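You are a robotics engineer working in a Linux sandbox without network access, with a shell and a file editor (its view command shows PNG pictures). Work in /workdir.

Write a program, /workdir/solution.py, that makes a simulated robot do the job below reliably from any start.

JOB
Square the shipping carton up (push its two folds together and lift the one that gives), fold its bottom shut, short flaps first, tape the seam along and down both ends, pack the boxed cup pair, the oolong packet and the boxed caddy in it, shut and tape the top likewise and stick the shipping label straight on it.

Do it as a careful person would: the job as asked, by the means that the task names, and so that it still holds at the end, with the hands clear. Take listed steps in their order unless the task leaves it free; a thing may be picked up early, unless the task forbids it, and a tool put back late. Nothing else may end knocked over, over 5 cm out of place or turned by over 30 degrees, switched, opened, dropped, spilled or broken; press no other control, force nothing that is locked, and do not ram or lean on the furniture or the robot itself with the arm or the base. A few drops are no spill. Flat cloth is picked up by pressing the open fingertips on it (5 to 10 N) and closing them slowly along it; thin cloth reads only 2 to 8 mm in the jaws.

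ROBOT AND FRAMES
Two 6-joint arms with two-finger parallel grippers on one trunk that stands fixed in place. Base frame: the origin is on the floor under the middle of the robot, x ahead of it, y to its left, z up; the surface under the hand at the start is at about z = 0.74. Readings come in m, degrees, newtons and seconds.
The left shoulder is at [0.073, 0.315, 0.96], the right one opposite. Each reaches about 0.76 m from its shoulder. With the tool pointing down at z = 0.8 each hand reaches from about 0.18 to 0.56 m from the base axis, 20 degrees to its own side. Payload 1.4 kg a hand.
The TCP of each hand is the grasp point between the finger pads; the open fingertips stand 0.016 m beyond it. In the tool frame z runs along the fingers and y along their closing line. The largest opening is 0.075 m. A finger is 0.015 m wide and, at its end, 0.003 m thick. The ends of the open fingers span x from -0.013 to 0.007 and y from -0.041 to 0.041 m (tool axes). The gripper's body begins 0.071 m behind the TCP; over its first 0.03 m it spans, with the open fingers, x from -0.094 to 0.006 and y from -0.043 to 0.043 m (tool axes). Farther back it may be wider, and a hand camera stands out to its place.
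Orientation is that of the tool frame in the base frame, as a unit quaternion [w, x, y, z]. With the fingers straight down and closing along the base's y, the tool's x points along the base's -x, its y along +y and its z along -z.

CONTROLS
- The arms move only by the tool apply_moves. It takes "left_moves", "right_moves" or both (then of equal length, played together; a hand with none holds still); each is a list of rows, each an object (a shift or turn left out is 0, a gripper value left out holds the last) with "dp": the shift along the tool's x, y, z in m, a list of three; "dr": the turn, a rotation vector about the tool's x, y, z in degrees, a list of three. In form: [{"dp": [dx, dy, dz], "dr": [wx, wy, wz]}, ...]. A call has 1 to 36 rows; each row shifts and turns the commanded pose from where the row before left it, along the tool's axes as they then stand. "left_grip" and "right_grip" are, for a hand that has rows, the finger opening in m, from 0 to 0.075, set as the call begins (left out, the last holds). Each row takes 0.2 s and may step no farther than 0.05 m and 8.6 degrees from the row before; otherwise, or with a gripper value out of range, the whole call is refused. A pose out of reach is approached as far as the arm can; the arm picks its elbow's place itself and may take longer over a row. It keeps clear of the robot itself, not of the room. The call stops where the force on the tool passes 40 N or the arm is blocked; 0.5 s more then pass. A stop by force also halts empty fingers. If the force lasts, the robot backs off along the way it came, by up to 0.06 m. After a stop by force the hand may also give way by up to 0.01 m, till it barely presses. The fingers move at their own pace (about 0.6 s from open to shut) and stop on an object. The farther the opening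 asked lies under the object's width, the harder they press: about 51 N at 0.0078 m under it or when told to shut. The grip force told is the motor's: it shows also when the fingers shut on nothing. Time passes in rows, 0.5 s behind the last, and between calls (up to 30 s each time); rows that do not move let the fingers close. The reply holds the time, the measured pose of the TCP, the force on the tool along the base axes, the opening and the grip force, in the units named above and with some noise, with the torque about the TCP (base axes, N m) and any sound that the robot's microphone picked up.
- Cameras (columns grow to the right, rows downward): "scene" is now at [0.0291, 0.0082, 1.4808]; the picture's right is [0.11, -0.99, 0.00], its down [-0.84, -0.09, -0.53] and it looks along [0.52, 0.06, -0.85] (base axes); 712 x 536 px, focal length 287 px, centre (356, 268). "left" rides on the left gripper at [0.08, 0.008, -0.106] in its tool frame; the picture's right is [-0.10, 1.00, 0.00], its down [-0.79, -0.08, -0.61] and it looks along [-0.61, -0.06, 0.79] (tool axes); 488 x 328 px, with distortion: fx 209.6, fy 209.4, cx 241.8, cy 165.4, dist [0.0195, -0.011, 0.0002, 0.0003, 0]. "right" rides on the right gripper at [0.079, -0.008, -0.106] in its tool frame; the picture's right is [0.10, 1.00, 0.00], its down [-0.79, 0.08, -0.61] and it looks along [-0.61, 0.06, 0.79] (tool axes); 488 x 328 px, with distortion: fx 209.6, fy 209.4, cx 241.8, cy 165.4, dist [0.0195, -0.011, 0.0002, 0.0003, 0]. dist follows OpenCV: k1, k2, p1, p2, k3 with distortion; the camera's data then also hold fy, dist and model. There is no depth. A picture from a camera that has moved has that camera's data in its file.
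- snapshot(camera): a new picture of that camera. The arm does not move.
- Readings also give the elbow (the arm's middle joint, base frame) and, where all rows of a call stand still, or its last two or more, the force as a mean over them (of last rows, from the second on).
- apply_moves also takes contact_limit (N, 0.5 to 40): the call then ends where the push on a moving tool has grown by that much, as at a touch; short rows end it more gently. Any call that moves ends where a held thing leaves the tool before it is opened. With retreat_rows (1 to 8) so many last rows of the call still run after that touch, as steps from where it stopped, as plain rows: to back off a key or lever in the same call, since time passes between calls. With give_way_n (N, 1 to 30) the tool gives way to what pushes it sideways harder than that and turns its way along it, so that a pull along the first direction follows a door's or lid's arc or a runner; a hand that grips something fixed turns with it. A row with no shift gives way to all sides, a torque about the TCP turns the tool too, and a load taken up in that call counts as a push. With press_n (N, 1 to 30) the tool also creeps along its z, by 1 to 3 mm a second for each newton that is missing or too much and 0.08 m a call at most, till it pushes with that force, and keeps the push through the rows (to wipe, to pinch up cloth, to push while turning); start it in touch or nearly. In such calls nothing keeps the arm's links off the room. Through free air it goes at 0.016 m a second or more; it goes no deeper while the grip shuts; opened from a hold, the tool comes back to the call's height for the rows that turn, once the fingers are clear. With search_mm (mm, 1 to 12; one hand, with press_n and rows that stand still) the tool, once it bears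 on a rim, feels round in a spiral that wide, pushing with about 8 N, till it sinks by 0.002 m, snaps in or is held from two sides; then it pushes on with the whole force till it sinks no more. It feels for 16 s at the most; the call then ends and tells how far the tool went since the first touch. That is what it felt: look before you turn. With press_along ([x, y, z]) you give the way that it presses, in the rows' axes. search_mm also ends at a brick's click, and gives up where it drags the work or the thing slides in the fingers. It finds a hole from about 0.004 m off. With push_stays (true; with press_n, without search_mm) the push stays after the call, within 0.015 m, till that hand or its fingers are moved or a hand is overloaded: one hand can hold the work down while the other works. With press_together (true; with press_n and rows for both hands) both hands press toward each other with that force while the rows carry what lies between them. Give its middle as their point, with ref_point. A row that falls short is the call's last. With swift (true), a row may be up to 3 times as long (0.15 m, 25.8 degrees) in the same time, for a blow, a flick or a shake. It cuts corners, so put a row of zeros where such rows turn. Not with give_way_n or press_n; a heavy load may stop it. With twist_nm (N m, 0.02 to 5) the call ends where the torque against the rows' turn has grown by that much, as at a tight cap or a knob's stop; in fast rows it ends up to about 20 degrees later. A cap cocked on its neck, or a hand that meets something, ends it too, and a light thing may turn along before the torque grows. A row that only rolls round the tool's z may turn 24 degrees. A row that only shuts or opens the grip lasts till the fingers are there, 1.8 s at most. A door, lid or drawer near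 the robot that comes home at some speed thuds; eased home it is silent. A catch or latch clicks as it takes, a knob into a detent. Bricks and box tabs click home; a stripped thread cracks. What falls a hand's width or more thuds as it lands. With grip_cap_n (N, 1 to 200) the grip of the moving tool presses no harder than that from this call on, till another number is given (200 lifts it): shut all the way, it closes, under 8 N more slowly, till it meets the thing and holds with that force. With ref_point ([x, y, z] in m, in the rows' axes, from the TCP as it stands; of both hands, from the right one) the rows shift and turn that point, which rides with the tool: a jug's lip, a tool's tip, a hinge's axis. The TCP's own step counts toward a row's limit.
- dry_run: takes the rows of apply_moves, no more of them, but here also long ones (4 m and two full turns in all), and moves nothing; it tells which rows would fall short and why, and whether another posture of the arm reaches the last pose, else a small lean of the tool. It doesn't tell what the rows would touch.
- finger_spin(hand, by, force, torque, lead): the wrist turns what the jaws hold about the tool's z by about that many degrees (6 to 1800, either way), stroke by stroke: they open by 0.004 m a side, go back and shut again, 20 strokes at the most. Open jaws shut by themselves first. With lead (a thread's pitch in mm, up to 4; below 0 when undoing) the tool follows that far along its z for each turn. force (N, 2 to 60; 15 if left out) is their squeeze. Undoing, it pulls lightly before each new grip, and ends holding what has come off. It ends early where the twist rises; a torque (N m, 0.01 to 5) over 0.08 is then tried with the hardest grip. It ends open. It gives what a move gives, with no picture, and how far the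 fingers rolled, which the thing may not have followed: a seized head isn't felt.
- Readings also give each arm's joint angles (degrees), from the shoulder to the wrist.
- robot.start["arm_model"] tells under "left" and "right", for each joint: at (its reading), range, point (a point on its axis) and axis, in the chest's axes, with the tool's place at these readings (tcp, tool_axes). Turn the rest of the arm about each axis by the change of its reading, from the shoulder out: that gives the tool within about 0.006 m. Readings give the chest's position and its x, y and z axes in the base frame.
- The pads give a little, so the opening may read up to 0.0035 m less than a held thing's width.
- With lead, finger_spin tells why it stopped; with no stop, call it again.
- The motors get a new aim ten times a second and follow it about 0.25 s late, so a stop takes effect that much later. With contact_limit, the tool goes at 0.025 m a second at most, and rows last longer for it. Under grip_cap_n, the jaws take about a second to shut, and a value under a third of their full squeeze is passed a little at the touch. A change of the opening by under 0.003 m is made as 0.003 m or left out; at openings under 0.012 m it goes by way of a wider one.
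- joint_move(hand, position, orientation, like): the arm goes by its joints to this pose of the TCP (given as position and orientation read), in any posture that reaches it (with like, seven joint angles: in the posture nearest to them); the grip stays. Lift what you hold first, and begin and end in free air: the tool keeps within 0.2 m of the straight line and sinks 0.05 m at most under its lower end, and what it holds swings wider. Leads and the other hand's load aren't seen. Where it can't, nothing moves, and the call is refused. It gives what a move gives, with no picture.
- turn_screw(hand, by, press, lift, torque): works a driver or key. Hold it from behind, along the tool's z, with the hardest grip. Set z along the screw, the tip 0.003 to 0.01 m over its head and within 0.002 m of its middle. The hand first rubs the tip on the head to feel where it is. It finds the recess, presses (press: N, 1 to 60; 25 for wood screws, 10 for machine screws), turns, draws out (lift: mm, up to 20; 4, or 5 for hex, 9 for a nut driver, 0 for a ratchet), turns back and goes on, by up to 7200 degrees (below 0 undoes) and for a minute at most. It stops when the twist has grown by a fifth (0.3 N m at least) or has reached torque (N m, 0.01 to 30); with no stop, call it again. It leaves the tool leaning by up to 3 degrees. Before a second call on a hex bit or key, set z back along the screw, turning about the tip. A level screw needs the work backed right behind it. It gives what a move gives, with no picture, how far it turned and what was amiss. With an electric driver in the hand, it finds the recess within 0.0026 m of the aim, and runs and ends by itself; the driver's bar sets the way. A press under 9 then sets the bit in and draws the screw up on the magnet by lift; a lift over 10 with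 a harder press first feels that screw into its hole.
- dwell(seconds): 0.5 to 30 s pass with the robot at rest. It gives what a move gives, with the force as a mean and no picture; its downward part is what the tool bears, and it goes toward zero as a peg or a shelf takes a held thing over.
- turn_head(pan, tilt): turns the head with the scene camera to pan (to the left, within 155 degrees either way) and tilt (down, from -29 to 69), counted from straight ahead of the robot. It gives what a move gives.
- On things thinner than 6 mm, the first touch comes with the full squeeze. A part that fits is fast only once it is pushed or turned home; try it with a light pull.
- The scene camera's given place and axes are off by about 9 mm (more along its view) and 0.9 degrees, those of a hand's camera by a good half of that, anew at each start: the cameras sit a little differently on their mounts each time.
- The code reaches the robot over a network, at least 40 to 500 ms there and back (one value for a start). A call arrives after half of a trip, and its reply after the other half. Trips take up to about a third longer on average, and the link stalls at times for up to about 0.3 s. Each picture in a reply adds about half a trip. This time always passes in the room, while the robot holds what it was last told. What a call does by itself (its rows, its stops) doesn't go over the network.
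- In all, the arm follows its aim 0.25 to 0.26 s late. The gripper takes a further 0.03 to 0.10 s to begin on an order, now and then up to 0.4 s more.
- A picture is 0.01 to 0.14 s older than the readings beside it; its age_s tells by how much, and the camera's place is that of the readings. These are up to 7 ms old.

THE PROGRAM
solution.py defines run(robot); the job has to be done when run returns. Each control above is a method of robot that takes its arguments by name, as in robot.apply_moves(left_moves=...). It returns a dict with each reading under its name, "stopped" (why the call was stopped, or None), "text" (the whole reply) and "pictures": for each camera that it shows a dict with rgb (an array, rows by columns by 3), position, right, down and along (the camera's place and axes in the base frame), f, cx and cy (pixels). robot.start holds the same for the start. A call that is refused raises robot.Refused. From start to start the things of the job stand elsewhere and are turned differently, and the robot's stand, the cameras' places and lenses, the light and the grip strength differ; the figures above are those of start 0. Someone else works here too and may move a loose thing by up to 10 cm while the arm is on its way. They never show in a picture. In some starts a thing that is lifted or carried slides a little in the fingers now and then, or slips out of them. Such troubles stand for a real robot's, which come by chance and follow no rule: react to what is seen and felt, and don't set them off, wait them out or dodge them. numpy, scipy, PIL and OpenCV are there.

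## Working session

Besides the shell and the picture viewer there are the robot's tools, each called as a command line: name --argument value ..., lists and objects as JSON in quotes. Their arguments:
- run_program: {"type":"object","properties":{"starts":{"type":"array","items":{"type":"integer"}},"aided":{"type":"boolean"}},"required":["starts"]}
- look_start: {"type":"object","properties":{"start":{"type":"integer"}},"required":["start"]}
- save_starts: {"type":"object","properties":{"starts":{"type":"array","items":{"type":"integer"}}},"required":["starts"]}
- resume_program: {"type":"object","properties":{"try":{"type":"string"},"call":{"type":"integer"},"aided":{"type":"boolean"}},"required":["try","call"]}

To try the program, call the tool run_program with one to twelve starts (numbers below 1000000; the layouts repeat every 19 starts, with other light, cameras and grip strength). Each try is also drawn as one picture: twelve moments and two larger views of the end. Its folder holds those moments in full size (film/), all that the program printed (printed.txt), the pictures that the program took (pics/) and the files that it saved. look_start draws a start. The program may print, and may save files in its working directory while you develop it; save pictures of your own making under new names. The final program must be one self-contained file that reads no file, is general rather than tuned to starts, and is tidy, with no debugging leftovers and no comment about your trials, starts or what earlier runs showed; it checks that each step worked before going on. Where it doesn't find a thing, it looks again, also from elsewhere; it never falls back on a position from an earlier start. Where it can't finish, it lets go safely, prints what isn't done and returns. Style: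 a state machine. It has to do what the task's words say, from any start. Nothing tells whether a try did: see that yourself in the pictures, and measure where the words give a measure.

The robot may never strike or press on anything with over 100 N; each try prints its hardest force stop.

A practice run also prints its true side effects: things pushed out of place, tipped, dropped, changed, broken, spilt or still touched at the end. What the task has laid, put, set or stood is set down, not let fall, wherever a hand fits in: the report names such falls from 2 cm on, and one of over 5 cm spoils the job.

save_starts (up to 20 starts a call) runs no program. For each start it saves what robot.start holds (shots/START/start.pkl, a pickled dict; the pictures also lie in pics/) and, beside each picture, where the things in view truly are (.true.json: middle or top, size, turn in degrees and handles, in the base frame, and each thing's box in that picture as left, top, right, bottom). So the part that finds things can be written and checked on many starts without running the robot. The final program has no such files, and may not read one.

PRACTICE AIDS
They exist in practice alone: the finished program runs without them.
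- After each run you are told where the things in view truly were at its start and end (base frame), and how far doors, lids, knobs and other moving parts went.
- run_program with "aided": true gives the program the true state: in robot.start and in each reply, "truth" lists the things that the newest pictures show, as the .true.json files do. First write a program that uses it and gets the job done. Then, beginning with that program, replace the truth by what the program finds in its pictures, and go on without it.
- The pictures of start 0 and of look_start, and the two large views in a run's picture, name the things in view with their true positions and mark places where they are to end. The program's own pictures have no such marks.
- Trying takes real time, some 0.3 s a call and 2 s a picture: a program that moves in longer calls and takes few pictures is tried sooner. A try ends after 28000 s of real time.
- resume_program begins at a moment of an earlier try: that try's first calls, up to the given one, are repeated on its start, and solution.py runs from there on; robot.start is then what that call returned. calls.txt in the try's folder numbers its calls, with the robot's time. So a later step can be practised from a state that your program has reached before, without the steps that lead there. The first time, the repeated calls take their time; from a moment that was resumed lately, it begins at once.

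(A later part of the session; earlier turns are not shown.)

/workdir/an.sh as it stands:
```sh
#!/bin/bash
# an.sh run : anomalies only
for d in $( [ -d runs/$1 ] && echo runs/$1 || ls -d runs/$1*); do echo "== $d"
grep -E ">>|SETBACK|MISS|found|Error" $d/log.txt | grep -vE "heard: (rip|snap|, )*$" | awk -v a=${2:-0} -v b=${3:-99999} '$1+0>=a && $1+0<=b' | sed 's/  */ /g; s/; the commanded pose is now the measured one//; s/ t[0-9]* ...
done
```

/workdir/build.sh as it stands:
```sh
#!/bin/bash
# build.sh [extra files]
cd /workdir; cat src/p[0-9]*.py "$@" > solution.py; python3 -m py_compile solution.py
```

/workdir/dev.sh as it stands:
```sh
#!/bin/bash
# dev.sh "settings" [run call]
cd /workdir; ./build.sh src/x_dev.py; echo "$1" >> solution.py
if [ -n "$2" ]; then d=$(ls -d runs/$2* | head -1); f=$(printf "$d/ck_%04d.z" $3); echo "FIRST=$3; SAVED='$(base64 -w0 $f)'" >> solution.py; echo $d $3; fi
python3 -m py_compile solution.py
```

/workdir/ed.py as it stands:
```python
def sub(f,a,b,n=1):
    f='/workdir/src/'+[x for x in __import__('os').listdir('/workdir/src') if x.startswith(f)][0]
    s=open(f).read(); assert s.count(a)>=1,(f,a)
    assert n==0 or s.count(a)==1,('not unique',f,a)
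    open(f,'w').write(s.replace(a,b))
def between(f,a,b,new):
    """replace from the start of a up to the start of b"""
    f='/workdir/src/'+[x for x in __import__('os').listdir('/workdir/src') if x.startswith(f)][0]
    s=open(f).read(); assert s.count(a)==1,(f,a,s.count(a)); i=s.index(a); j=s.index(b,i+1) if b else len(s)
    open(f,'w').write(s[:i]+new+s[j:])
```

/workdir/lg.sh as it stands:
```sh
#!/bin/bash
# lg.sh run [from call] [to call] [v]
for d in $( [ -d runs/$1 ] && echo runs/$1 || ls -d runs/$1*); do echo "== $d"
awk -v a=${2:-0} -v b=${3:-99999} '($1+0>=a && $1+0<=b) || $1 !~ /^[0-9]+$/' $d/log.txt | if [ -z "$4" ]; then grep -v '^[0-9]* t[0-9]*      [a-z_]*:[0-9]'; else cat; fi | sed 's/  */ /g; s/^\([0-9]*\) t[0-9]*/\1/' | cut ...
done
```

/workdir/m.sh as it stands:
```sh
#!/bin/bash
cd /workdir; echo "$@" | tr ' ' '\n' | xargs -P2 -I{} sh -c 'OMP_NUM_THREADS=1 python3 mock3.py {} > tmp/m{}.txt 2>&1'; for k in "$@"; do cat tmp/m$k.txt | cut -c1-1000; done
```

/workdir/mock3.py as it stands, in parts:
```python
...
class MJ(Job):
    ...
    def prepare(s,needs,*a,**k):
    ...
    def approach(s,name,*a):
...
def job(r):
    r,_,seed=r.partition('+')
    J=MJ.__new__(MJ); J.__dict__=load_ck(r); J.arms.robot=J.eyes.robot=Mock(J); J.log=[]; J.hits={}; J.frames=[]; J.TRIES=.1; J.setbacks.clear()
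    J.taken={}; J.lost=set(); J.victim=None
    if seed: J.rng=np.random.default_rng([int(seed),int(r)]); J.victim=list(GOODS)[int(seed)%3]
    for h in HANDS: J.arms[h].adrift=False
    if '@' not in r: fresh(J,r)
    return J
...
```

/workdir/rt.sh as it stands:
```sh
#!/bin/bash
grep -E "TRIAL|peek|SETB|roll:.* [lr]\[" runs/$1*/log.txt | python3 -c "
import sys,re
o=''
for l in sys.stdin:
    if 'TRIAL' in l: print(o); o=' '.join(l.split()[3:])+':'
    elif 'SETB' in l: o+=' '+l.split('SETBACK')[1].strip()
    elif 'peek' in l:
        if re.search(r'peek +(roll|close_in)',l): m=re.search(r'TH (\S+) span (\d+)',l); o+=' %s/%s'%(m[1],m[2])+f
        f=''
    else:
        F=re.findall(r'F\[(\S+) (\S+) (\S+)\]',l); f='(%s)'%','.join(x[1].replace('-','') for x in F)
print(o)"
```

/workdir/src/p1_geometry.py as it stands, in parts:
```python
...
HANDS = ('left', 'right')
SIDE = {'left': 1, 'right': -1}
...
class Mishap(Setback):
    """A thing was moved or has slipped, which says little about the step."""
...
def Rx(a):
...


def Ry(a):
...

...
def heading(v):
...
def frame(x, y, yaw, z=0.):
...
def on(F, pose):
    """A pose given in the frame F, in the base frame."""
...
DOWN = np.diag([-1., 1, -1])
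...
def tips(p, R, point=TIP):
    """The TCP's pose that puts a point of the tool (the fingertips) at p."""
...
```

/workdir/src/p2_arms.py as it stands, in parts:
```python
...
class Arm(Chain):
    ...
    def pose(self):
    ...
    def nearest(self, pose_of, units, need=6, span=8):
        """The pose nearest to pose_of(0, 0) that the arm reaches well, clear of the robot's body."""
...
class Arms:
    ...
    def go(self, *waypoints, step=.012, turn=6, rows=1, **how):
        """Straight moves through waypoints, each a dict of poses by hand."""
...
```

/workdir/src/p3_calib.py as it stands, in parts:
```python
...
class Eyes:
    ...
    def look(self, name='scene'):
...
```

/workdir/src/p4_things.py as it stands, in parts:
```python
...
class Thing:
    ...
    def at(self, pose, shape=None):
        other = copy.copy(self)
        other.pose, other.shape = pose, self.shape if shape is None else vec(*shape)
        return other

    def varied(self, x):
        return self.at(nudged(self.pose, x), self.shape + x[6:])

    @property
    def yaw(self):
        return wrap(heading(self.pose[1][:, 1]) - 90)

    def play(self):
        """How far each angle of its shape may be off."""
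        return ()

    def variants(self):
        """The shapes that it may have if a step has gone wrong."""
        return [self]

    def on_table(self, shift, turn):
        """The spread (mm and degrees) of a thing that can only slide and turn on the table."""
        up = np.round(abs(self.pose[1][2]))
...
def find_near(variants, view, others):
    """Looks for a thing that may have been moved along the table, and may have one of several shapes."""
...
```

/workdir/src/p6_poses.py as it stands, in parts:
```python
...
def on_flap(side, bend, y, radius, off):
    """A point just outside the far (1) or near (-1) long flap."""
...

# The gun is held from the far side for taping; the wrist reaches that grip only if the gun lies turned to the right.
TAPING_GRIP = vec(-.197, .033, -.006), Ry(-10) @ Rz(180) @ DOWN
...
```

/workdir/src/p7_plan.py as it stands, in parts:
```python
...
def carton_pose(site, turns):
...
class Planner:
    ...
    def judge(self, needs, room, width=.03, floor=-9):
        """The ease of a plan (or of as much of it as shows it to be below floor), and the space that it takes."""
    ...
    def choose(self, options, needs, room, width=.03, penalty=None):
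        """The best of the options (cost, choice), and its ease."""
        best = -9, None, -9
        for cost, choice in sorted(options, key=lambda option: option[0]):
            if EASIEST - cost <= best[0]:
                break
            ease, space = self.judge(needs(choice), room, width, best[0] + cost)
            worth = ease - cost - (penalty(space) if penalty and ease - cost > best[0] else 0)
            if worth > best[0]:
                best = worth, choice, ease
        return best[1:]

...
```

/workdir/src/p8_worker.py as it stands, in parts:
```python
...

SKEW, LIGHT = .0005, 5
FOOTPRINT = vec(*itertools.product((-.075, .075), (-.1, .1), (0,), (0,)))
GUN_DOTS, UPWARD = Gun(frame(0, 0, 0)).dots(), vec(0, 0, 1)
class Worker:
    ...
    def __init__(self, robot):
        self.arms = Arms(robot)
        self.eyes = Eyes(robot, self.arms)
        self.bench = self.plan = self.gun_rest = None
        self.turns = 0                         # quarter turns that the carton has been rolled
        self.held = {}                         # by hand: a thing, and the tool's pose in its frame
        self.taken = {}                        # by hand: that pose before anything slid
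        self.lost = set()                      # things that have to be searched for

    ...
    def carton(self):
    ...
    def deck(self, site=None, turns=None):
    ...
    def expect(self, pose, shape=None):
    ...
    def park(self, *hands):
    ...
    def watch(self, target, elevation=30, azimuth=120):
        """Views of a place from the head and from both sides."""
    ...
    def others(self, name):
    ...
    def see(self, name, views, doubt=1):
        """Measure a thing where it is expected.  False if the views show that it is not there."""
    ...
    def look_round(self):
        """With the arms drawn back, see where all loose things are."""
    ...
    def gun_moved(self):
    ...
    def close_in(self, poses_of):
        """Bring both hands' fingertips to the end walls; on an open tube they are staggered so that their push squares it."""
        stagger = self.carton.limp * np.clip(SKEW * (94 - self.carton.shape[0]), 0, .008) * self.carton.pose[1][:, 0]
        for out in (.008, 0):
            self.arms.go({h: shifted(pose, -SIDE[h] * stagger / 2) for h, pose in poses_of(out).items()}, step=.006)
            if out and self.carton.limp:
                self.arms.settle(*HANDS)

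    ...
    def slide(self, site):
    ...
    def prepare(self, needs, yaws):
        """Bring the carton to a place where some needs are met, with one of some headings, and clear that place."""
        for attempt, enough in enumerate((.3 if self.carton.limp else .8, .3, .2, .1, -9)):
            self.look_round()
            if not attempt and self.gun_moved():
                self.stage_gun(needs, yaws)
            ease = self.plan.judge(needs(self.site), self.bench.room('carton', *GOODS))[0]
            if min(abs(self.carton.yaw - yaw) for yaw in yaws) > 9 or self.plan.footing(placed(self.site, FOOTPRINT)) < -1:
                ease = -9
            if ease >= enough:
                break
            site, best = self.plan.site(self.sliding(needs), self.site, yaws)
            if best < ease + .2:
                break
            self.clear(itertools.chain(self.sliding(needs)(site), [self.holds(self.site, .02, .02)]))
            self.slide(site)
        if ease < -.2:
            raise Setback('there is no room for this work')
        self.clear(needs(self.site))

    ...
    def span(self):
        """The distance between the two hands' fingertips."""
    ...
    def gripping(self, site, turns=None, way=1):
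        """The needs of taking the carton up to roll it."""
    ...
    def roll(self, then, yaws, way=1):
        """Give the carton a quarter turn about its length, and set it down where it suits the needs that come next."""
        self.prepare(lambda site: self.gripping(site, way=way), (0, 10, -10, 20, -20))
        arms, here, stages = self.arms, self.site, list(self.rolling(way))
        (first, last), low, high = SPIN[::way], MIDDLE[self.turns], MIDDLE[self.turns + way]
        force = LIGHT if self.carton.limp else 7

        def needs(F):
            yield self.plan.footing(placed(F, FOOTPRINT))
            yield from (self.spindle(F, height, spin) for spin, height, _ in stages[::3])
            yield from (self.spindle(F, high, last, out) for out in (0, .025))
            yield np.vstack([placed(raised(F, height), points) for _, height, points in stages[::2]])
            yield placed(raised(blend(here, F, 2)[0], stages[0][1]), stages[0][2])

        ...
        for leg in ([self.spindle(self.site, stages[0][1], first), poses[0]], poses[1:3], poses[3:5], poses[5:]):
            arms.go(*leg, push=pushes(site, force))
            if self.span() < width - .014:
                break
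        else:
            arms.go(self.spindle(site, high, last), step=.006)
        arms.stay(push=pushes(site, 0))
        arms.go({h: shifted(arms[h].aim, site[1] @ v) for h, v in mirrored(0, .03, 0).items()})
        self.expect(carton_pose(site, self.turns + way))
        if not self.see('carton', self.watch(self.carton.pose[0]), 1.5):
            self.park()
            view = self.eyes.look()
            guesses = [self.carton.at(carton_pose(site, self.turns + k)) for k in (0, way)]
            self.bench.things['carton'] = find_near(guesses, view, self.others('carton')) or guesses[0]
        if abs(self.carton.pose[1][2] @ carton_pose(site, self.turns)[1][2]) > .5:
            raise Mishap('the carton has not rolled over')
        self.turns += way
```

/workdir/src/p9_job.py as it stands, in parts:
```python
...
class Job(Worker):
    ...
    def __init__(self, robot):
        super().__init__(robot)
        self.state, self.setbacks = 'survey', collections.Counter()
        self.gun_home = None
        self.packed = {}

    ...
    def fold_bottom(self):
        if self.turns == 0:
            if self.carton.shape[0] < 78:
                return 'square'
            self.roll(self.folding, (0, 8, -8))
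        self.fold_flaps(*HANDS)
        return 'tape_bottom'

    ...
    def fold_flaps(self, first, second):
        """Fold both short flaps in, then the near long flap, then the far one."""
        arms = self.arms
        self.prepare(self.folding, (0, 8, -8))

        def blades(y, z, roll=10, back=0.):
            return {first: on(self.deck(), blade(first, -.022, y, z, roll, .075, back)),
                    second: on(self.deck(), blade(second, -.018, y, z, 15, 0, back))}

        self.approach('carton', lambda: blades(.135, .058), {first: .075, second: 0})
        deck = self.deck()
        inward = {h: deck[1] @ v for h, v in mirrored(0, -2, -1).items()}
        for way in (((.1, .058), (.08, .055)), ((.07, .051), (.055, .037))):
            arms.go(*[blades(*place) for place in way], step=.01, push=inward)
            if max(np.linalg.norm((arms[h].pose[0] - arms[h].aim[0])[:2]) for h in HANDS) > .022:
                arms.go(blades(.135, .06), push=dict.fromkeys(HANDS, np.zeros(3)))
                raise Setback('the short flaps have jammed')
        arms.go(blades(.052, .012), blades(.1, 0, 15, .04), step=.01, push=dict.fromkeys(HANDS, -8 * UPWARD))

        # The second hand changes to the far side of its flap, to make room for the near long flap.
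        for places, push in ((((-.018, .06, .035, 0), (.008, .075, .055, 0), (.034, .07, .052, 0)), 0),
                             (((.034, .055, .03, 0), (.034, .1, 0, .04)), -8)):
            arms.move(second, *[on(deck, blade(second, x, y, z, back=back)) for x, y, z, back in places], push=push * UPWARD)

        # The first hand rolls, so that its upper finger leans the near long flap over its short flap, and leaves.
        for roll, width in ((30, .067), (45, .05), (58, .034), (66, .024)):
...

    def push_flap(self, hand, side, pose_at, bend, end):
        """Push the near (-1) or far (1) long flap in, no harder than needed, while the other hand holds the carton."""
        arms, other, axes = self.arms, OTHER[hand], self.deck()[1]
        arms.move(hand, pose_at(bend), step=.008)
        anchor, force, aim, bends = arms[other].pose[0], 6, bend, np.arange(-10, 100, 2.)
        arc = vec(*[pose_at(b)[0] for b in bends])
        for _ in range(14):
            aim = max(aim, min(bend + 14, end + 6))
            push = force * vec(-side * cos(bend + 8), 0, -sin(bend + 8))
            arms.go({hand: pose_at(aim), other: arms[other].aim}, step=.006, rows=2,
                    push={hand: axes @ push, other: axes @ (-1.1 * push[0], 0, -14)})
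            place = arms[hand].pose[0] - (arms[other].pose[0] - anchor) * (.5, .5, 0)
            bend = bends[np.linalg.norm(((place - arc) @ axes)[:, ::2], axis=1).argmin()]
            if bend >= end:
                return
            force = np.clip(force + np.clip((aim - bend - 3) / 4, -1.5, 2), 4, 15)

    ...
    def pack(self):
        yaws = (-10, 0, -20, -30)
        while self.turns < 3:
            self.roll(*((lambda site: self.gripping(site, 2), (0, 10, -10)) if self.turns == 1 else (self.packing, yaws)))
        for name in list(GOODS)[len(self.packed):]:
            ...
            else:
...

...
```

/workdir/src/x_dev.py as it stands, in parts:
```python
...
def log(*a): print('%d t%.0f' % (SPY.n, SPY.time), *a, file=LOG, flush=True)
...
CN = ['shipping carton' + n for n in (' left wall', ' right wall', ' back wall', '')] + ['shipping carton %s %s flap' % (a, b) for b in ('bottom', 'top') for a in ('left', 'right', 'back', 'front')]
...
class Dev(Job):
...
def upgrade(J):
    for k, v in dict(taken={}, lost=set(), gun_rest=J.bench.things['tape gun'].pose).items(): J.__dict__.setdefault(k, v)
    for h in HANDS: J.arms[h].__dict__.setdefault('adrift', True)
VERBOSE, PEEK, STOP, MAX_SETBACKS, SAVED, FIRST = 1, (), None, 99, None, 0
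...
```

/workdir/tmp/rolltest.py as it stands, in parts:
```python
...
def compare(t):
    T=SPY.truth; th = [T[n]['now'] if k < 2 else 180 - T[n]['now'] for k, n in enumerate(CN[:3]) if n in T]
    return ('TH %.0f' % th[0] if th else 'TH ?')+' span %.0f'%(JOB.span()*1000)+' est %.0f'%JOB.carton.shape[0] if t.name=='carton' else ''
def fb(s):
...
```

```bash
cd /workdir; ./rt.sh 081; cat tmp/mc.txt | wc -l; grep -E "FAIL|NODRAG" tmp/mc.txt | sed -E 's/(sq|gr|fo|ta|pa)\([^)]*\)[-0-9.]+ //g' | cut -c1-260
```

```text
6 5: 88/223(2,2) 88/222(2,2) 87/208(3,3) 87/204(7,7) 87/203(4,6) 87/200(3,5) 88/201(2,4) 88/205(4,5) 88/205(7,6) 88/209(2,2) 88/265(2,0)
6 5: 88/223(2,1) 88/222(0,1) 88/211(5,4) 88/209(8,8) 92/207(3,5) 92/204(6,4) 92/204(6,2) 92/204(5,5) 92/203(8,7) 92/207(0,0) 88/265(3,2)
6 6: 88/224(2,2) 88/221(0) 87/209(2,2) 87/205(6,8) 89/203(7,6) 89/201(3,6) 91/201(2,5) 91/205(5,5) 91/205(6,5) 91/211(1,1) 91/268(2,0)
6 6: 91/225(2,1) 91/224(1) 91/211(3,2) 91/208(8,7) 97/206(3,6) 97/202(6,5) 95/203(6,4) 95/204(6,6) 96/203(8,8) 95/207(1,2) 88/268(2,1)
3 5: 88/227(2,2) 88/223(0,1) 88/208(3,2) 88/205(6,8) 88/203(6,4) 88/202(2,5) 90/201(2,4) 90/206(5,5) 93/205(4,5) 92/210(1,0) 91/267(2,1)
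3 5: 91/225(2,1) 91/223(0,1) 91/211(4,3) 90/209(7,7) 90/207(2,5) 90/204(5,5) 90/204(6,3) 90/205(4,4) 90/205(5,5) 89/208(0,0) 88/269(2,1)
10 5: 88/224(2,1) 88/224(2,0) 86/209(2,2) 87/205(5,6) 90/203(6,4) 90/202(2,4) 91/201(2,4) 91/205(5,5) 94/205(3,4) 94/210(1,1) 93/268(2,0)
10 5: 93/225(2,0) 93/222(2) 93/211(3,3) 93/208(8,7) 96/206(4,4) 97/203(6,5) 95/203(7,2) 95/204(5,4) 96/204(7,7) 95/206(2,2) 88/265(2,1)
13 5: 88/226(1,1) 88/225(2) 86/210(3,2) 92/205(5,5) 95/202(5,5) 96/201(1,3) 94/201(2,4) 96/204(4,4) 97/204(4,3) 96/211(0,0) 95/268(2,0)
13 5: 95/227(1,1) 95/224(0,2) 95/210(4,3) 96/208(7,7) 100/205(4,4) 100/202(6,5) 97/203(5,3) 97/204(5,3) 98/203(6,6) 97/206(1,2) 88/266(2,2)
0 5: 88/227(1,2) 88/222(1,2) 86/208(2,2) 86/205(7,6) 86/203(6,5) 86/201(2,4) 88/201(2,5) 88/205(4,4) 88/205(4,4) 87/211(1,1) 87/269(2,0)
0 5: 87/222(2,1) 87/223(1,0) 87/211(3,1) 87/208(8,6) 83/207(2,4) 84/204(6,4) 85/204(5,3) 85/205(4,4) 85/205(4,4) 84/208(1,0) 84/268(1,2)
102
1+1 wall 0.2 [gun 38,-49,-57] [air] [ket] <<ket to 46,28>> [ket] > FAIL zero-size array to reduction operation minimum which has no identity tape_bottom/tape_seam/prepare/prepare/stage_gun/site/choose/<lambda>/in_the_way/gap/_amin | 135 calls 9s 
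1+4 wall 0.2 [gun 38,-49,-57] [air] [ket] <<ket to 42,20>> [ket] > FAIL zero-size array to reduction operation minimum which has no identity tape_bottom/tape_seam/prepare/prepare/stage_gun/site/choose/<lambda>/in_the_way/gap/_amin | 135 calls 9s 
```

```bash
cd /workdir; cat > tmp/e.py <<'E'
from ed import *
sub('p8',"self.carton.limp * np.clip(SKEW * (94 - self.carton.shape[0]), 0, .008) * self.carton.pose[1][:, 0]",".007 * self.carton.limp * self.carton.pose[1][:, 0]")
sub('p8',"SKEW, LIGHT = .0005, 5\n","")
sub('p8',"force = LIGHT if","force = 5 if")
sub('p7',"""            ease, space = self.judge(needs(choice), room, width, best[0] + cost)
            worth = ease - cost - (penalty(space) if penalty and ease - cost > best[0] else 0)
            if worth > best[0]:
""","""            floor = best[0] + cost
            ease, space = self.judge(needs(choice), room, width, floor)
            if ease > floor and (worth := ease - cost - (penalty(space) if penalty else 0)) > best[0]:
""")
E
PYTHONPATH=. python3 tmp/e.py; cat > tmp/slidetest.py <<'E'
PEEK=('slide',)
def compare(t):
    T=SPY.truth; th = [T[n]['now'] if k < 2 else 180 - T[n]['now'] for k, n in enumerate(CN[:3]) if n in T]
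    return ('TH %.0f' % th[0] if th else 'TH ?')+' span %.0f'%(JOB.span()*1000)+' est %.0f'%JOB.carton.shape[0] if t.name=='carton' else ''
def fb(s):
    for p in PLAN:
        if p=='roll': log('TRIAL roll'); s.roll(s.folding,(0,8,-8)); continue
        s.look_round(); log('TRIAL',*p); P=s.site
        s.slide(frame(P[0][0]+p[0]/100,P[0][1]+p[1]/100,s.carton.yaw+p[2]))
    raise Stop
Dev.fold_bottom=fb
def dumps(o): return b''
E
sed -i 's/roll:\.\* \[lr\]/(roll|slide):.* [lr]/; s/(roll|close_in)/(roll|slide|close_in)/' rt.sh; ./dev.sh "$(cat tmp/slidetest.py)
MAX_SETBACKS=0; PLAN=[(0,-8,-10),(0,6,10),(-4,-4,0),(4,4,-10),'roll',(0,-8,10),(0,6,-10),(-4,-4,-10),(4,4,10),(0,0,0)]" 078_start34 171; grep -c . tmp/mc.txt; grep -o "pa([^)]*)[-0-9.]* |" tmp/mc.txt | sed 's/.*)//' | sort | uniq -c | tr '\n' ' '; grep -o "\[drag [a-z]*\]" tmp/mc.txt | wc -l;  awk '{n=gsub(/\[(air|ket|ddy)\]/,""); c[n]++} END{for(k in c) printf "%s:%s ",k,c[k]}' tmp/mc.txt
```

```text
runs/078_start34 171
102
      7 0.6 |       5 0.7 |       1 0.8 |      13 0.9 |      73 1.0 |       1 1.1 | 30
2:7 3:14 4:21 5:29 6:13 7:6 8:12 
```

resume_program --try "078_start34" --call 171 --aided true

```text
start 34: the program ran to its end; ended at 745 s after 280 calls; force stops 0; side effects: none; picture: runs/082_start34/film.png
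truly, at the start (base frame, m): shipping carton middle [0.402, 0.172, 0.742], turned -78.0 degrees; boxed cup pair middle [0.343, 0.381, 0.759], turned 157.0 degrees; shipping carton inside top [0.361, 0.163, 0.813], turned -78.0 degrees; oolong packet middle [0.322, 0.499, 0.757], turned -164.0 degrees; boxed caddy middle [0.521, 0.469, 0.76], turned -132.0 degrees; shipping label middle [0.633, -0.228, 0.815], turned -89.0 degrees; shipping carton back bottom flap middle [0.35, 0.017, 0.751], turned to 0.0 degrees (shut 90.0, open 0.0); shipping carton front bottom flap middle [0.32, 0.154, 0.742], turned to 0.0 degrees (shut 90.0, open 0.0); shipping carton left bottom flap middle [0.317, 0.184, 0.748], turned to 0.0 degrees (shut 90.0, open 0.0); shipping carton back wall middle [0.432, 0.035, 0.751], turned to 178.0 degrees (shut 90.0, open 0.0); shipping carton left wall middle [0.395, 0.201, 0.748], turned to 2.0 degrees (shut 90.0, open 0.0); shipping carton back top flap middle [0.513, 0.053, 0.751], turned to 0.0 degrees (shut 90.0, open 0.0); red tape gun middle [0.427, -0.182, 0.769], turned 2.0 degrees; shipping carton front top flap middle [0.484, 0.19, 0.742], turned to 0.0 degrees (shut 90.0, open 0.0); shipping carton left top flap middle [0.473, 0.218, 0.748], turned to 0.0 degrees (shut 90.0, open 0.0); millstone lid middle [0.345, 0.61, 0.752], turned 90.0 degrees
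truly, at the end (base frame, m): shipping carton middle [0.318, 0.065, 0.859], turned -87.0 degrees; boxed cup pair middle [0.427, 0.521, 0.759], turned 120.0 degrees; shipping carton inside top [0.39, 0.068, 0.901], turned -87.0 degrees; oolong packet middle [0.512, 0.364, 0.757], turned -90.0 degrees; boxed caddy middle [0.521, 0.469, 0.76], turned -132.0 degrees; shipping label middle [0.634, -0.228, 0.819], turned -89.0 degrees; shipping carton right bottom flap middle [0.395, -0.033, 0.939], turned to 0.1 degrees (shut 90.0, open 0.0); shipping carton left bottom flap middle [0.386, 0.17, 0.939], turned to -0.0 degrees (shut 90.0, open 0.0); shipping carton right wall middle [0.395, -0.033, 0.859], turned to 90.1 degrees (shut 90.0, open 0.0); shipping carton left wall middle [0.386, 0.17, 0.859], turned to 90.1 degrees (shut 90.0, open 0.0); shipping carton front bottom flap middle [0.319, 0.065, 0.943], turned to 0.4 degrees (shut 90.0, open 0.0); shipping carton back bottom flap middle [0.462, 0.072, 0.943], turned to 0.1 degrees (shut 90.0, open 0.0); shipping carton right top flap middle [0.395, -0.033, 0.779], turned to -0.0 degrees (shut 90.0, open 0.0); shipping carton left top flap middle [0.386, 0.17, 0.779], turned to 0.9 degrees (shut 90.0, open 0.0); shipping carton back wall middle [0.462, 0.072, 0.859], turned to 89.9 degrees (shut 90.0, open 0.0); shipping carton front top flap middle [0.319, 0.065, 0.775], turned to 0.2 degrees (shut 90.0, open 0.0)
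truly, parts that move: shipping carton back bottom flap turns from 90 (shut) to 0 (open) degrees: 0 at the start, 0 to 0.1 on the way, 0.1 at the end; shipping carton front bottom flap turns from 90 (shut) to 0 (open) degrees: 0 at the start, 0 to 0.5 on the way, 0.4 at the end; shipping carton left bottom flap turns from 90 (shut) to 0 (open) degrees: 0 at the start, -0.1 to 0 on the way, -0 at the end; shipping carton back wall turns from 90 (shut) to 0 (open) degrees: 178 at the start, 88.1 to 178 on the way, 89.9 at the end; shipping carton left wall turns from 90 (shut) to 0 (open) degrees: 2 at the start, 2 to 91.9 on the way, 90.1 at the end; shipping carton back top flap turns from 90 (shut) to 0 (open) degrees: 0 at the start, 0 to 0.3 on the way, 0.3 at the end; shipping carton front top flap turns from 90 (shut) to 0 (open) degrees: 0 at the start, 0 to 0.2 on the way, 0.2 at the end; shipping carton left top flap turns from 90 (shut) to 0 (open) degrees: 0 at the start, 0 to 1 on the way, 0.9 at the end
folding the bottom:
```

```bash
cd /workdir; ./rt.sh 082
```

```text
0 -8 -10: 88/228 88/225 87/209 86/204(7,6) 85/202(5,2) 84/202(5,2) 84/202(1,1) 84/208(0,1) 84/267(0,0)
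0 6 10: 84/226 84/223 84/209 84/205(5,4) 87/202(2,6) 87/201(1,0) 87/208(1,3) 87/268(0,0)
-4 -4 0: 87/229 87/225 84/207 85/204(6,6) 84/202(2,3) 84/203(1,2) 84/206(2,2) 84/266(0,0)
4 4 -10: 84/227 84/226 82/210 83/205(5,6) 87/202(4,6) 87/201(2,2) 87/206(1,2) 87/265(1,0)
roll:
0 -8 10: 90/226 90/224 90/208 90/204(4,5) 90/202(4,3) 91/203(4,5) 91/203(2,2) 91/208(1,0) 91/268(1,1)
0 6 -10: 91/228 91/225 91/209 90/204(4,4) 92/203(4,4) 92/202(2,2) 92/208(1,1) 92/268(2,1)
-4 -4 -10: 92/226 92/225 92/210 90/204(4,5) 91/203(5,4) 90/202(2,1) 90/208(1,2) 90/266(0,2)
4 4 10: 90/229 90/225 90/210 90/204(4,5) 88/202(3,6) 88/202(3,2) 88/208(1,2) 88/266(0,1)
0 0 0: 88/225 88/225 88/211 88/204(5,6) 89/202(4,2) 90/202(2,0) 90/208(2,1) 90/267(0,0)
```

```bash
cd /workdir; grep -E "see (look|appr)" runs/078_start20/log.txt | awk '$1>197 && $1<212' | sed 's/  */ /g' | cut -c1-170; cat > tmp/e.py <<'E'
from ed import *
sub('p8','''        for attempt, enough in enumerate((.3 if self.carton.limp else .8, .3, .2, .1, -9)):
            self.look_round()
            if not attempt and self.gun_moved():
''','''        for enough in (.8, .4, .2, .1, -9):
            self.look_round()
            if enough == .8 and self.gun_moved():
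''')
sub('p8','''        self.turns = 0                         # quarter turns that the carton has been rolled
''','')
sub('p8','''    @property
    def site(self):''','''    @property
    def turns(self):
        """The quarter turns by which the carton has been rolled."""
        return round(heading(self.carton.pose[1][2, ::2]) / 90) % 4

    @property
    def site(self):''')
between('p8',"        self.expect(carton_pose(site, self.turns + way))",None,'''        goal = self.turns + way
        self.expect(carton_pose(site, goal))
        if not self.see('carton', self.watch(self.carton.pose[0]), 1.5):
            self.find_fallen(site)
        if self.turns != goal:
            raise Mishap('the carton has not rolled as it should')

    def find_fallen(self, site):
        """Look for the carton on each side that it may have come to lie on.  An open tube shears toward flat as it falls."""
        self.park()
        limp, view = self.carton.limp, self.eyes.look()
        shape = np.r_[78 if limp else 90, self.carton.shape[1:]]
        guesses = [self.carton.at(carton_pose(site, turns), shape) for turns in range(3 if limp else 4)]
        self.bench.things['carton'] = find_near(guesses, view, self.others('carton')) or self.carton
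        if limp and self.turns != 1 and self.carton.shape[0] > 90:
            self.expect(carton_pose(self.site, 2 - self.turns), np.r_[180 - self.carton.shape[0], np.zeros(8)])
''')
sub('p9','''        if self.turns == 0:
            if self.carton.shape[0] < 78:
                return 'square'
            self.roll(self.folding, (0, 8, -8))
        self.fold_flaps(*HANDS)
''','''        if self.turns == 0 and self.carton.shape[0] < 72:
            return 'square'
        if self.turns != 1:
            self.roll(self.folding, (0, 8, -8), 1 - self.turns)
        if self.carton.limp and self.carton.shape[0] < 82:
            self.slide(self.site)
        self.fold_flaps(*HANDS)
''')
sub('p9',"""(lambda site: self.gripping(site, 2), (0, 10, -10)) if self.turns == 1 else""","""(lambda site: self.gripping(site, 2), (0, 10, -10)) if self.turns < 2 else""")
sub('x_dev',"    for k, v in dict(taken","    J.__dict__.pop('turns', 0)\n    for k, v in dict(taken")
E
PYTHONPATH=. python3 tmp/e.py; ./lg.sh 078_start32 700 900 | grep -E "SETB|approach.*fold_flaps|roll:" | cut -c1-200 | head; grep -E "see .*(roll:|fold_flaps)" runs/078_start32/log.txt | sed 's/  */ /g; s/.*carton at//' | cut -c1-140 | head -7
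```

```text
205 t362 see look_round:1665/prepare m0.99 n130 moved [-0 0 -0] carton at [392 58 812] 7 [104 2 3 -18 -3 0 0 -1 2] | err [1 -18 -70] true [76 ? ? ? ? 1 ? ? ?] tilt 180
209 t367 see approach:1672/roll m0.92 n434 moved [-0 0 0] carton at [392 59 812] 7 [104 3 3 -16 -1 -2 1 1 0] | err [-1 -1 -0] yaw -0.3 true [76 -0 0 0 0 1 -0 1 0] tilt 18
702 see roll:1945/pack m0.85 n449 moved [2 -1 0] carton at [362 99 790] -11 [90 90 90 90 88 1 0 5 -1] | err [-1 -1 0] yaw -0.3 true [90 90 90 90 90 1 0 8 -1] tilt 90
803 see approach:1672/fold_flaps m0.84 n320 moved [1 4 0] carton at [358 98 790] 7 [90 90 90 90 88 -1 9 5 -0] | err [-1 -1 0] yaw -0.2 true [90 90 90 ? 90 1 0 8 -1] tilt 90
807 SETBACK fold_top the short flaps have jammed
819 see approach:1672/fold_flaps m0.85 n312 moved [1 2 0] carton at [370 96 790] 9 [90 90 90 90 88 2 1 6 0] | err [-1 -0 0] yaw 0.4 true [90 90 90 ? 90 1 2 8 -1] tilt 90
823 SETBACK fold_top the short flaps have jammed
835 see approach:1672/fold_flaps m0.78 n308 moved [1 1 0] carton at [384 96 790] 11 [90 90 90 90 88 2 1 5 0] | err [-1 -0 0] yaw -0.1 true [90 ? 90 ? 90 1 1 8 -1] tilt 90
839 SETBACK fold_top the short flaps have jammed
851 see approach:1672/fold_flaps m0.81 n301 moved [1 0 0] carton at [396 95 790] 14 [90 90 90 90 88 2 1 6 -0] | err [-1 -1 0] yaw -0.1 true [90 ? 90 ? 90 1 2 8 -1] tilt 90
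855 SETBACK fold_top the short flaps have jammed
 [348 24 860] -1 [88 1 1 1 -2 -0 -0 -3 0] | err [-1 -1 1] yaw -0.3 true [88 1 0 0 0 1 -0 ? 0] tilt 90
 [348 24 860] 0 [88 1 -0 2 -2 1 1 -3 -0] | err [-0 -1 1] yaw 0.7 true [88 1 0 0 0 1 -0 ? 0] tilt 90
 [374 15 860] -13 [92 90 90 -2 91 1 3 -3 3] | err [-2 -3 1] yaw 0.7 true [92 90 90 -2 90 ? ? 7 3] tilt 90
 [375 20 860] -15 [90 85 88 52 50 -1 -0 -5 1] | err [-1 -1 1] yaw -0.6 true [90 87 87 52 52 1 0 ? 2] tilt 90
 [379 -6 814] 9 [90 90 90 90 88 0 -1 4 -1] | err [1 -0 0] yaw 0.0 true [90 90 90 90 90 1 0 8 -1] tilt 180
 [362 99 790] -11 [90 90 90 90 88 1 0 5 -1] | err [-1 -1 0] yaw -0.3 true [90 90 90 90 90 1 0 8 -1] tilt 90
 [358 98 790] 7 [90 90 90 90 88 -1 9 5 -0] | err [-1 -1 0] yaw -0.2 true [90 90 90 ? 90 1 0 8 -1] tilt 90
```

```bash
cd /workdir; for d in runs/078_*; do echo -n "${d: -2}: "; grep -E "see .*(fold_flaps)" $d/log.txt | sed 's/  */ /g; s/.*moved \(\[[^]]*\]\).*carton at \[[^]]*\] \([-0-9]*\) \(\[[^]]*\]\).*true \(\[[^]]*\]\).*/\1 \2 \4/' | sed -n '2p;4p' | tr '\n' ' '; grep -E "see approach.*(fold_flaps)" $d/log.txt | sed -n 2p | sed 's/.*carton at \[[^]]*\] [-0-9]* *\(\[[^]]*\]\).*/est \1/'; echo; done | grep .; ./lg.sh 078_start32 268 300 v | grep -E "push_flap" | sed 's/push_flap:[0-9]*.fold_flaps//' | cut -c1-130 | head -14
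```

```text
19: [14 -7 0] 3 [91 90 90 -0 90 ? ? ? 2] [-1 -0 0] 7 [90 ? 90 ? 90 1 0 1 0] est [90 90 85 90 86 1 6 -0 2]
20: [2 -0 0] -1 [88 -0 0 1 0 77 85 20 0] [-11 7 0] -6 [90 -0 0 2 ? 87 87 52 52] est [92 45 47 2 20 0 1 -5 -0]
22: 
23: [18 -7 0] -8 [87 90 90 0 90 ? 0 ? 3] [0 1 0] -1 [89 ? 90 ? 90 1 0 1 1] est [90 90 83 86 84 1 8 -2 2]
24: [19 -1 0] 3 [92 90 90 -0 90 ? ? ? 1] [1 1 0] 8 [90 ? 90 ? 90 1 -0 1 1] est [90 90 84 88 84 0 7 -2 2]
28: [19 -10 0] -12 [92 90 90 -1 90 ? ? ? 4] [-0 3 0] -1 [90 90 90 ? 90 1 -0 1 1] est [89 90 90 88 88 2 2 0 2]
29: [18 -11 0] -5 [91 90 90 -2 90 ? ? 2 2] [-1 -1 0] -1 [90 ? 90 ? 90 1 1 1 1] est [90 90 90 88 85 0 8 -2 2]
30: [-0 -13 0] -2 [89 90 90 -1 90 ? -0 1 6] [1 1 0] 7 [90 ? 90 ? 90 1 -0 1 -0] est [90 90 83 88 86 1 8 0 -0]
31: [23 -15 0] -12 [92 90 90 -1 90 ? ? 2 0] 
32: [26 -9 0] -13 [92 90 90 -2 90 ? ? 7 3] [1 4 0] 7 [90 90 90 ? 90 1 0 8 -1] est [90 90 90 90 88 -1 9 5 -0]
33: [17 -6 0] -2 [91 90 90 -0 90 ? ? 1 4] 
34: 
```

```bash
cd /workdir; cat > tmp/e.py <<'E'
from ed import *
sub('p6','''# The gun is held from the far side''','''def spreading(arm, F, bend, lift=0.):
    """The fingertips inside a long flap: the left ones inside the far flap, the right ones inside the near one."""
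    s = arm.side
    return arm.nearest(lambda i, j: on(F, tips(on_flap(s, bend, 0, .055 + lift, -.016 if s > 0 else -.009),
                                               Ry(-15 - 15 * s - i) @ Rx(-s * (45 + j)) @ DOWN)), (2, 2))


# The gun is held from the far side''')
sub('p9','''        self.prepare(self.folding, (0, 8, -8))

        def blades''','''        self.prepare(self.folding, (0, 8, -8))
        bends = self.carton.shape[1:].reshape(2, 4)[self.turns // 2]
        if bends.max() < 30 and (self.jammed or bends[2:].max() > 3.5):
            self.spread_flaps()

        def blades''')
sub('p9','''                arms.go(blades(.135, .06), push=dict.fromkeys(HANDS, np.zeros(3)))
''','''                arms.go(blades(.135, .06), push=dict.fromkeys(HANDS, np.zeros(3)))
                self.jammed = True
''')
sub('p9',"        self.gun_home = None\n","        self.gun_home, self.jammed = None, False\n")
sub('p9','''    def push_flap(self''','''    def spread_flaps(self):
        """Bend both long flaps outward, so that the short ones pass between them."""
        arms, self.jammed = self.arms, False

        def inside(bend, lift=0.):
            return {h: spreading(arms[h], self.deck(), bend, lift) for h in HANDS}

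        self.approach('carton', lambda: inside(20, .05), dict.fromkeys(HANDS, 0))
        arms.go(inside(20), step=.008)
        for force in (2, 4, 6, 8):
            outward = {h: SIDE[h] * self.deck()[1][:, 0] for h in HANDS}
            arms.go(inside(-14), step=.006, rows=3, push={h: force * outward[h] for h in HANDS})
            if sum((arms[h].aim[0] - arms[h].pose[0]) @ outward[h] for h in HANDS) < .003:
                break
        arms.go(inside(15), push=dict.fromkeys(HANDS, np.zeros(3)))
        arms.go(inside(15, .06))

    def push_flap(self''')
sub('x_dev',"dict(taken={},","dict(jammed=False, taken={},")
sub('x_dev',"    for h in HANDS: J.arms[h].__dict__.setdefault('adrift', True)","    for h in HANDS: J.arms[h].__dict__.setdefault('adrift', True)")
E
PYTHONPATH=. python3 tmp/e.py; sed -i 's/J.taken={}; J.lost=set(); J.victim=None/J.taken={}; J.lost=set(); J.victim=None; J.jammed=bool(os.environ.get("JAM")); J.__dict__.pop("turns",0)/' mock3.py; grep "CHECK fold_top" runs/078_start32/log.txt | head -3; ./build.sh; JAM=1 ./m.sh 13 12
```

```text
781 t1352 CHECK fold_top 3 prepare:1877/fold_flaps
797 t1376 CHECK fold_top 3 prepare:1877/fold_flaps
812 t1404 CHECK fold_top 3 prepare:1877/fold_flaps
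13 wall 0.0 [gun 37,-49,-57] [air] [ddy] [drag ket]  [ket] > sq(33,1,0)0.8 [ddy] <l(33,8,0)1.3 fo(34,6,0)1.3 > ta(39,-12,55)1.1 > <l(34,0,0)1.3 [ddy] <l(38,3,0)1.3 pa(36,7,-10)0.9 pa(36,7,-10)0.9 pa(36,7,-10)0.9 > fo(36,7,8)1.2 > ta(39,-9,45)0.7 > la(36,-6,5)1.3 [gun 47,-32,2] | 527 calls 20s square/take/r/body:-2 square/put/r/body:-2 tidy/put/r/body:-2
12 wall -0.7 [gun 35,-58,-71] [ddy] [ket] [drag air]  [air] > sq(34,0,0)1.0 <l(34,7,0)1.2 fo(34,6,0)1.3 > ta(36,-18,55)0.4 > <l(34,-8,0)1.3 <l(39,1,0)1.3 [air] [ket] [ddy] > pa(34,7,-20)1.0 [drag air]  [air] pa(34,7,-20)1.0 pa(34,7,-20)0.3 > pa(34,1,-30)0.6 > fo(38,1,8)1.3 > ta(38,-20,45)0.3 > la(34,-14,5)1.3 [gun 46,-44,0] | 594 calls 77s square/take/r/body:-11 square/put/r/body:-10 tidy/put/r/body:-11
```

```bash
cd /workdir; ./dev.sh "MAX_SETBACKS=2; PEEK=('spread',)" 078_start32 797
```

```text
runs/078_start32 797
```

resume_program --try "078_start32" --call 797 --aided true

```text
start 32: the program ran to its end; ended at 1506 s after 86 calls; force stops 0; side effects: none; picture: runs/083_start32/film.png
truly, at the start (base frame, m): shipping carton middle [0.314, 0.033, 0.742], turned -90.0 degrees; boxed cup pair middle [0.307, 0.403, 0.759], turned -68.0 degrees; shipping carton inside top [0.272, 0.033, 0.813], turned -90.0 degrees; oolong packet middle [0.216, 0.206, 0.757], turned -74.0 degrees; boxed caddy middle [0.419, 0.283, 0.76], turned 53.0 degrees; shipping label middle [0.537, -0.267, 0.815], turned -90.0 degrees; shipping carton back bottom flap middle [0.23, -0.107, 0.751], turned to 0.0 degrees (shut 90.0, open 0.0); shipping carton front bottom flap middle [0.23, 0.033, 0.742], turned to 0.0 degrees (shut 90.0, open 0.0); shipping carton back wall middle [0.313, -0.107,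 0.751], turned to 178.0 degrees (shut 90.0, open 0.0); shipping carton left bottom flap middle [0.234, 0.063, 0.748], turned to 0.0 degrees (shut 90.0, open 0.0); shipping carton left wall middle [0.314, 0.063, 0.748], turned to 2.0 degrees (shut 90.0, open 0.0); shipping carton back top flap middle [0.397, -0.107, 0.751], turned to 0.0 degrees (shut 90.0, open 0.0); shipping carton front top flap middle [0.398, 0.033, 0.742], turned to 0.0 degrees (shut 90.0, open 0.0); shipping carton left top flap middle [0.394, 0.063, 0.748], turned to 0.0 degrees (shut 90.0, open 0.0); red tape gun middle [0.323, -0.274, 0.769], turned 2.0 degrees; carton leaflet middle [0.559, 0.095, 0.886], turned -88.0 degrees
truly, at the end (base frame, m): shipping carton middle [0.349, 0.088, 0.79], turned -69.0 degrees; oolong packet middle [0.263, 0.1, 0.802], turned 109.0 degrees; boxed caddy middle [0.301, 0.004, 0.767], turned 21.0 degrees; shipping label middle [0.537, -0.267, 0.815], turned -90.0 degrees; millstone lid middle [0.245, 0.51, 0.752], turned 90.0 degrees; infuser basket middle [0.235, 0.6, 0.758], turned 90.0 degrees; millstone bowl middle [0.375, 0.524, 0.771], turned -30.0 degrees; shipping carton left wall middle [0.245, 0.157, 0.79], turned to 90.0 degrees (shut 90.0, open 0.0); shipping carton left top flap middle [0.258, 0.124, 0.836], turned to 86.8 degrees (shut 90.0, open 0.0); tasting cup middle [0.22, -0.5, 0.754], turned 90.0 degrees; red tape gun middle [0.348, -0.382, 0.769], turned -65.0 degrees; tasting cup middle [0.3, -0.5, 0.754], turned 90.0 degrees; tasting cup middle [0.14, -0.5, 0.754], turned 90.0 degrees; shipping carton front top flap middle [0.348, 0.087, 0.874], turned to 1.7 degrees (shut 90.0, open 0.0); tasting cup middle [0.22, -0.58, 0.754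], turned 90.0 degrees; tasting cup middle [0.3, -0.58, 0.754], turned 90.0 degrees
truly, parts that move: shipping carton back bottom flap turns from 90 (shut) to 0 (open) degrees: 0 at the start, -1.6 to 90.3 on the way, 90 at the end; shipping carton front bottom flap turns from 90 (shut) to 0 (open) degrees: 0 at the start, 0 to 90.4 on the way, 90 at the end; shipping carton back wall turns from 90 (shut) to 0 (open) degrees: 178 at the start, 45 to 178 on the way, 90 at the end; shipping carton left bottom flap turns from 90 (shut) to 0 (open) degrees: 0 at the start, 0 to 105.1 on the way, 89.7 at the end; shipping carton left wall turns from 90 (shut) to 0 (open) degrees: 2 at the start, 2 to 135 on the way, 90 at the end; shipping carton back top flap turns from 90 (shut) to 0 (open) degrees: 0 at the start, -8.5 to 90.4 on the way, 50.6 at the end; shipping carton front top flap turns from 90 (shut) to 0 (open) degrees: 0 at the start, -10.7 to 8.8 on the way, 1.7 at the end; shipping carton left top flap turns from 90 (shut) to 0 (open) degrees: 0 at the start, 0 to 101.4 on the way, 86.8 at the end
folding the top: the flaps are not folded in
folding the top: the arm was stopped on its way: out of reach
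folding the top: the arm was stopped on its way: out of reach
```

```bash
cd /workdir; ./lg.sh 083 797 830 v | grep -E "spread|SETB" | sed 's/carton at.*true//; s/spread_flaps:[0-9]*.fold_flaps//' | cut -c1-150; ./an.sh 083; ./lg.sh 083 | grep -E " (tape|label) " | grep -v "tape gun" | cut -c1-200
```

```text
801 approach:1728/spread_flaps l[370 108 941] e[1 2 -2] [0 1 0] F[-0 1 2] w0 r[329 80 948] e[1 1 0] [-0 0 -0] F[-3 -2 -0] w0
802 peek approach:1728/spread_flaps  [90 90 ? 90 90 1 0 8 -1] tilt 90
805 see approach:1730/spread_flaps m0.90 n250 moved [0 5 0]  [90 90 90 90 90 1 0 8 -1] tilt 90
806 approach:1733/spread_flaps l[369 112 944] e[0 1 1] [-0 0 -0] F[2 -0 -0] w0 r[331 83 948] e[2 0 1] [-0 0 -0] F[-2 -2 -1] w0
807 peek approach:1733/spread_flaps  [90 90 90 ? 90 1 0 8 -1] tilt 90
808 approach:1734/spread_flaps l[370 113 944] e[1 2 0] [0 -0 -0] F[2 1 0] w0 r[331 83 946] e[2 -0 -1] [0 0 -0] F[4 2 0] w0
809 peek approach:1734/spread_flaps  [90 90 90 ? 90 1 0 8 -1] tilt 90
810  l[384 113 892] e[-2 -1 -4] [1 1 -0] F[0 -0 0] w0 r[313 82 902] e[1 1 1] [-0 -0 -0] F[0 -1 1] w0
811 peek   [90 90 90 ? 90 1 0 8 -1] tilt 90
812  l[413 115 899] e[-5 -2 -4] [0 1 -1] F[-5 -2 -1] w0 r[288 76 899] e[8 -1 -5] [-1 -1 -1] F[5 2 -2] w0
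813 peek   [90 90 90 ? 90 1 0 -1 -8] tilt 90
814  l[414 116 898] e[-3 -1 -4] [0 1 -1] F[-6 -0 -1] w0 r[283 76 899] e[3 -1 -6] [-1 -1 -1] F[6 2 -2] w0
815 peek   [90 90 90 ? 90 1 0 -4 -9] tilt 90
816  l[417 118 900] e[0 1 -3] [0 0 -0] F[-7 -2 -2] w0 r[280 76 898] e[-0 -1 -7] [-1 -0 -0] F[7 2 -1] w0
817 peek   [90 90 90 ? 90 1 0 -8 -11] tilt 90
818  l[391 115 897] e[1 1 -1] [0 -0 0] F[3 -1 -1] w0 r[308 79 903] e[1 -1 1] [-0 1 -0] F[-2 -1 0] w0
819 peek   [90 90 90 ? 90 1 0 -2 -1] tilt 90
820  l[375 111 957] e[1 -0 1] [0 0 0] F[-0 -0 -1] w0 r[325 83 955] e[2 0 -5] [-0 0 0] F[-2 -2 -0] w0
821 peek   [90 90 90 ? 90 1 0 -2 -1] tilt 90
== runs/083_start32
848 >> fold_flaps/fold_top right hand out of reach, approached as far as the arm can: row 2 (row 2: the arm would meet the robot's body; short by 0.011 m and 2.0 degrees)
854 >> push_flap/fold_flaps right hand out of reach, approached as far as the arm can: row 1 (row 1: the arm would meet the robot's body; short by 0.042 m and 6.0 degrees
857 >> push_flap/fold_flaps stopped in row 4 (right hand): the arm was blocked (hand on something outside)
868 MISS fold_flaps/fold_top m0.08 n398 moved [0 0 0] carton at [354 101 790] 6 [90 90 90 90 88 88 88 52 52] | err [66 42 0] yaw -15.0 true [90 ? 90 ? 90 87 87 51 2] tilt
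868 SETBACK fold_top the flaps are not folded in
876 found carton at [286 58 790] 21 [90 90 90 90 88 45 45 46 2] | err [-2 -1 0] true [90 ? ? ? ? 87 ? ? ?] tilt 90
877 >> approach/slide left hand out of reach, approached as far as the arm can: row 9 (row 9: the arm would meet the robot's body; short by 0.019 m and 3.0 degrees)
877 SETBACK fold_top the arm was stopped on its way: out of reach
878 >> attempt/back_off left hand out of reach, approached as far as the arm can: row 1 (row 1: the arm would meet the robot's body; short by 0.005 m and 2.0 degrees)
883 >> prepare/fold_flaps right hand out of reach, approached as far as the arm can: row 10 (row 10: joint 4 at its end (1 is at the shoulder); short by 0.014 m and 3.0 d
883 SETBACK fold_top the arm was stopped on its way: out of reach
```

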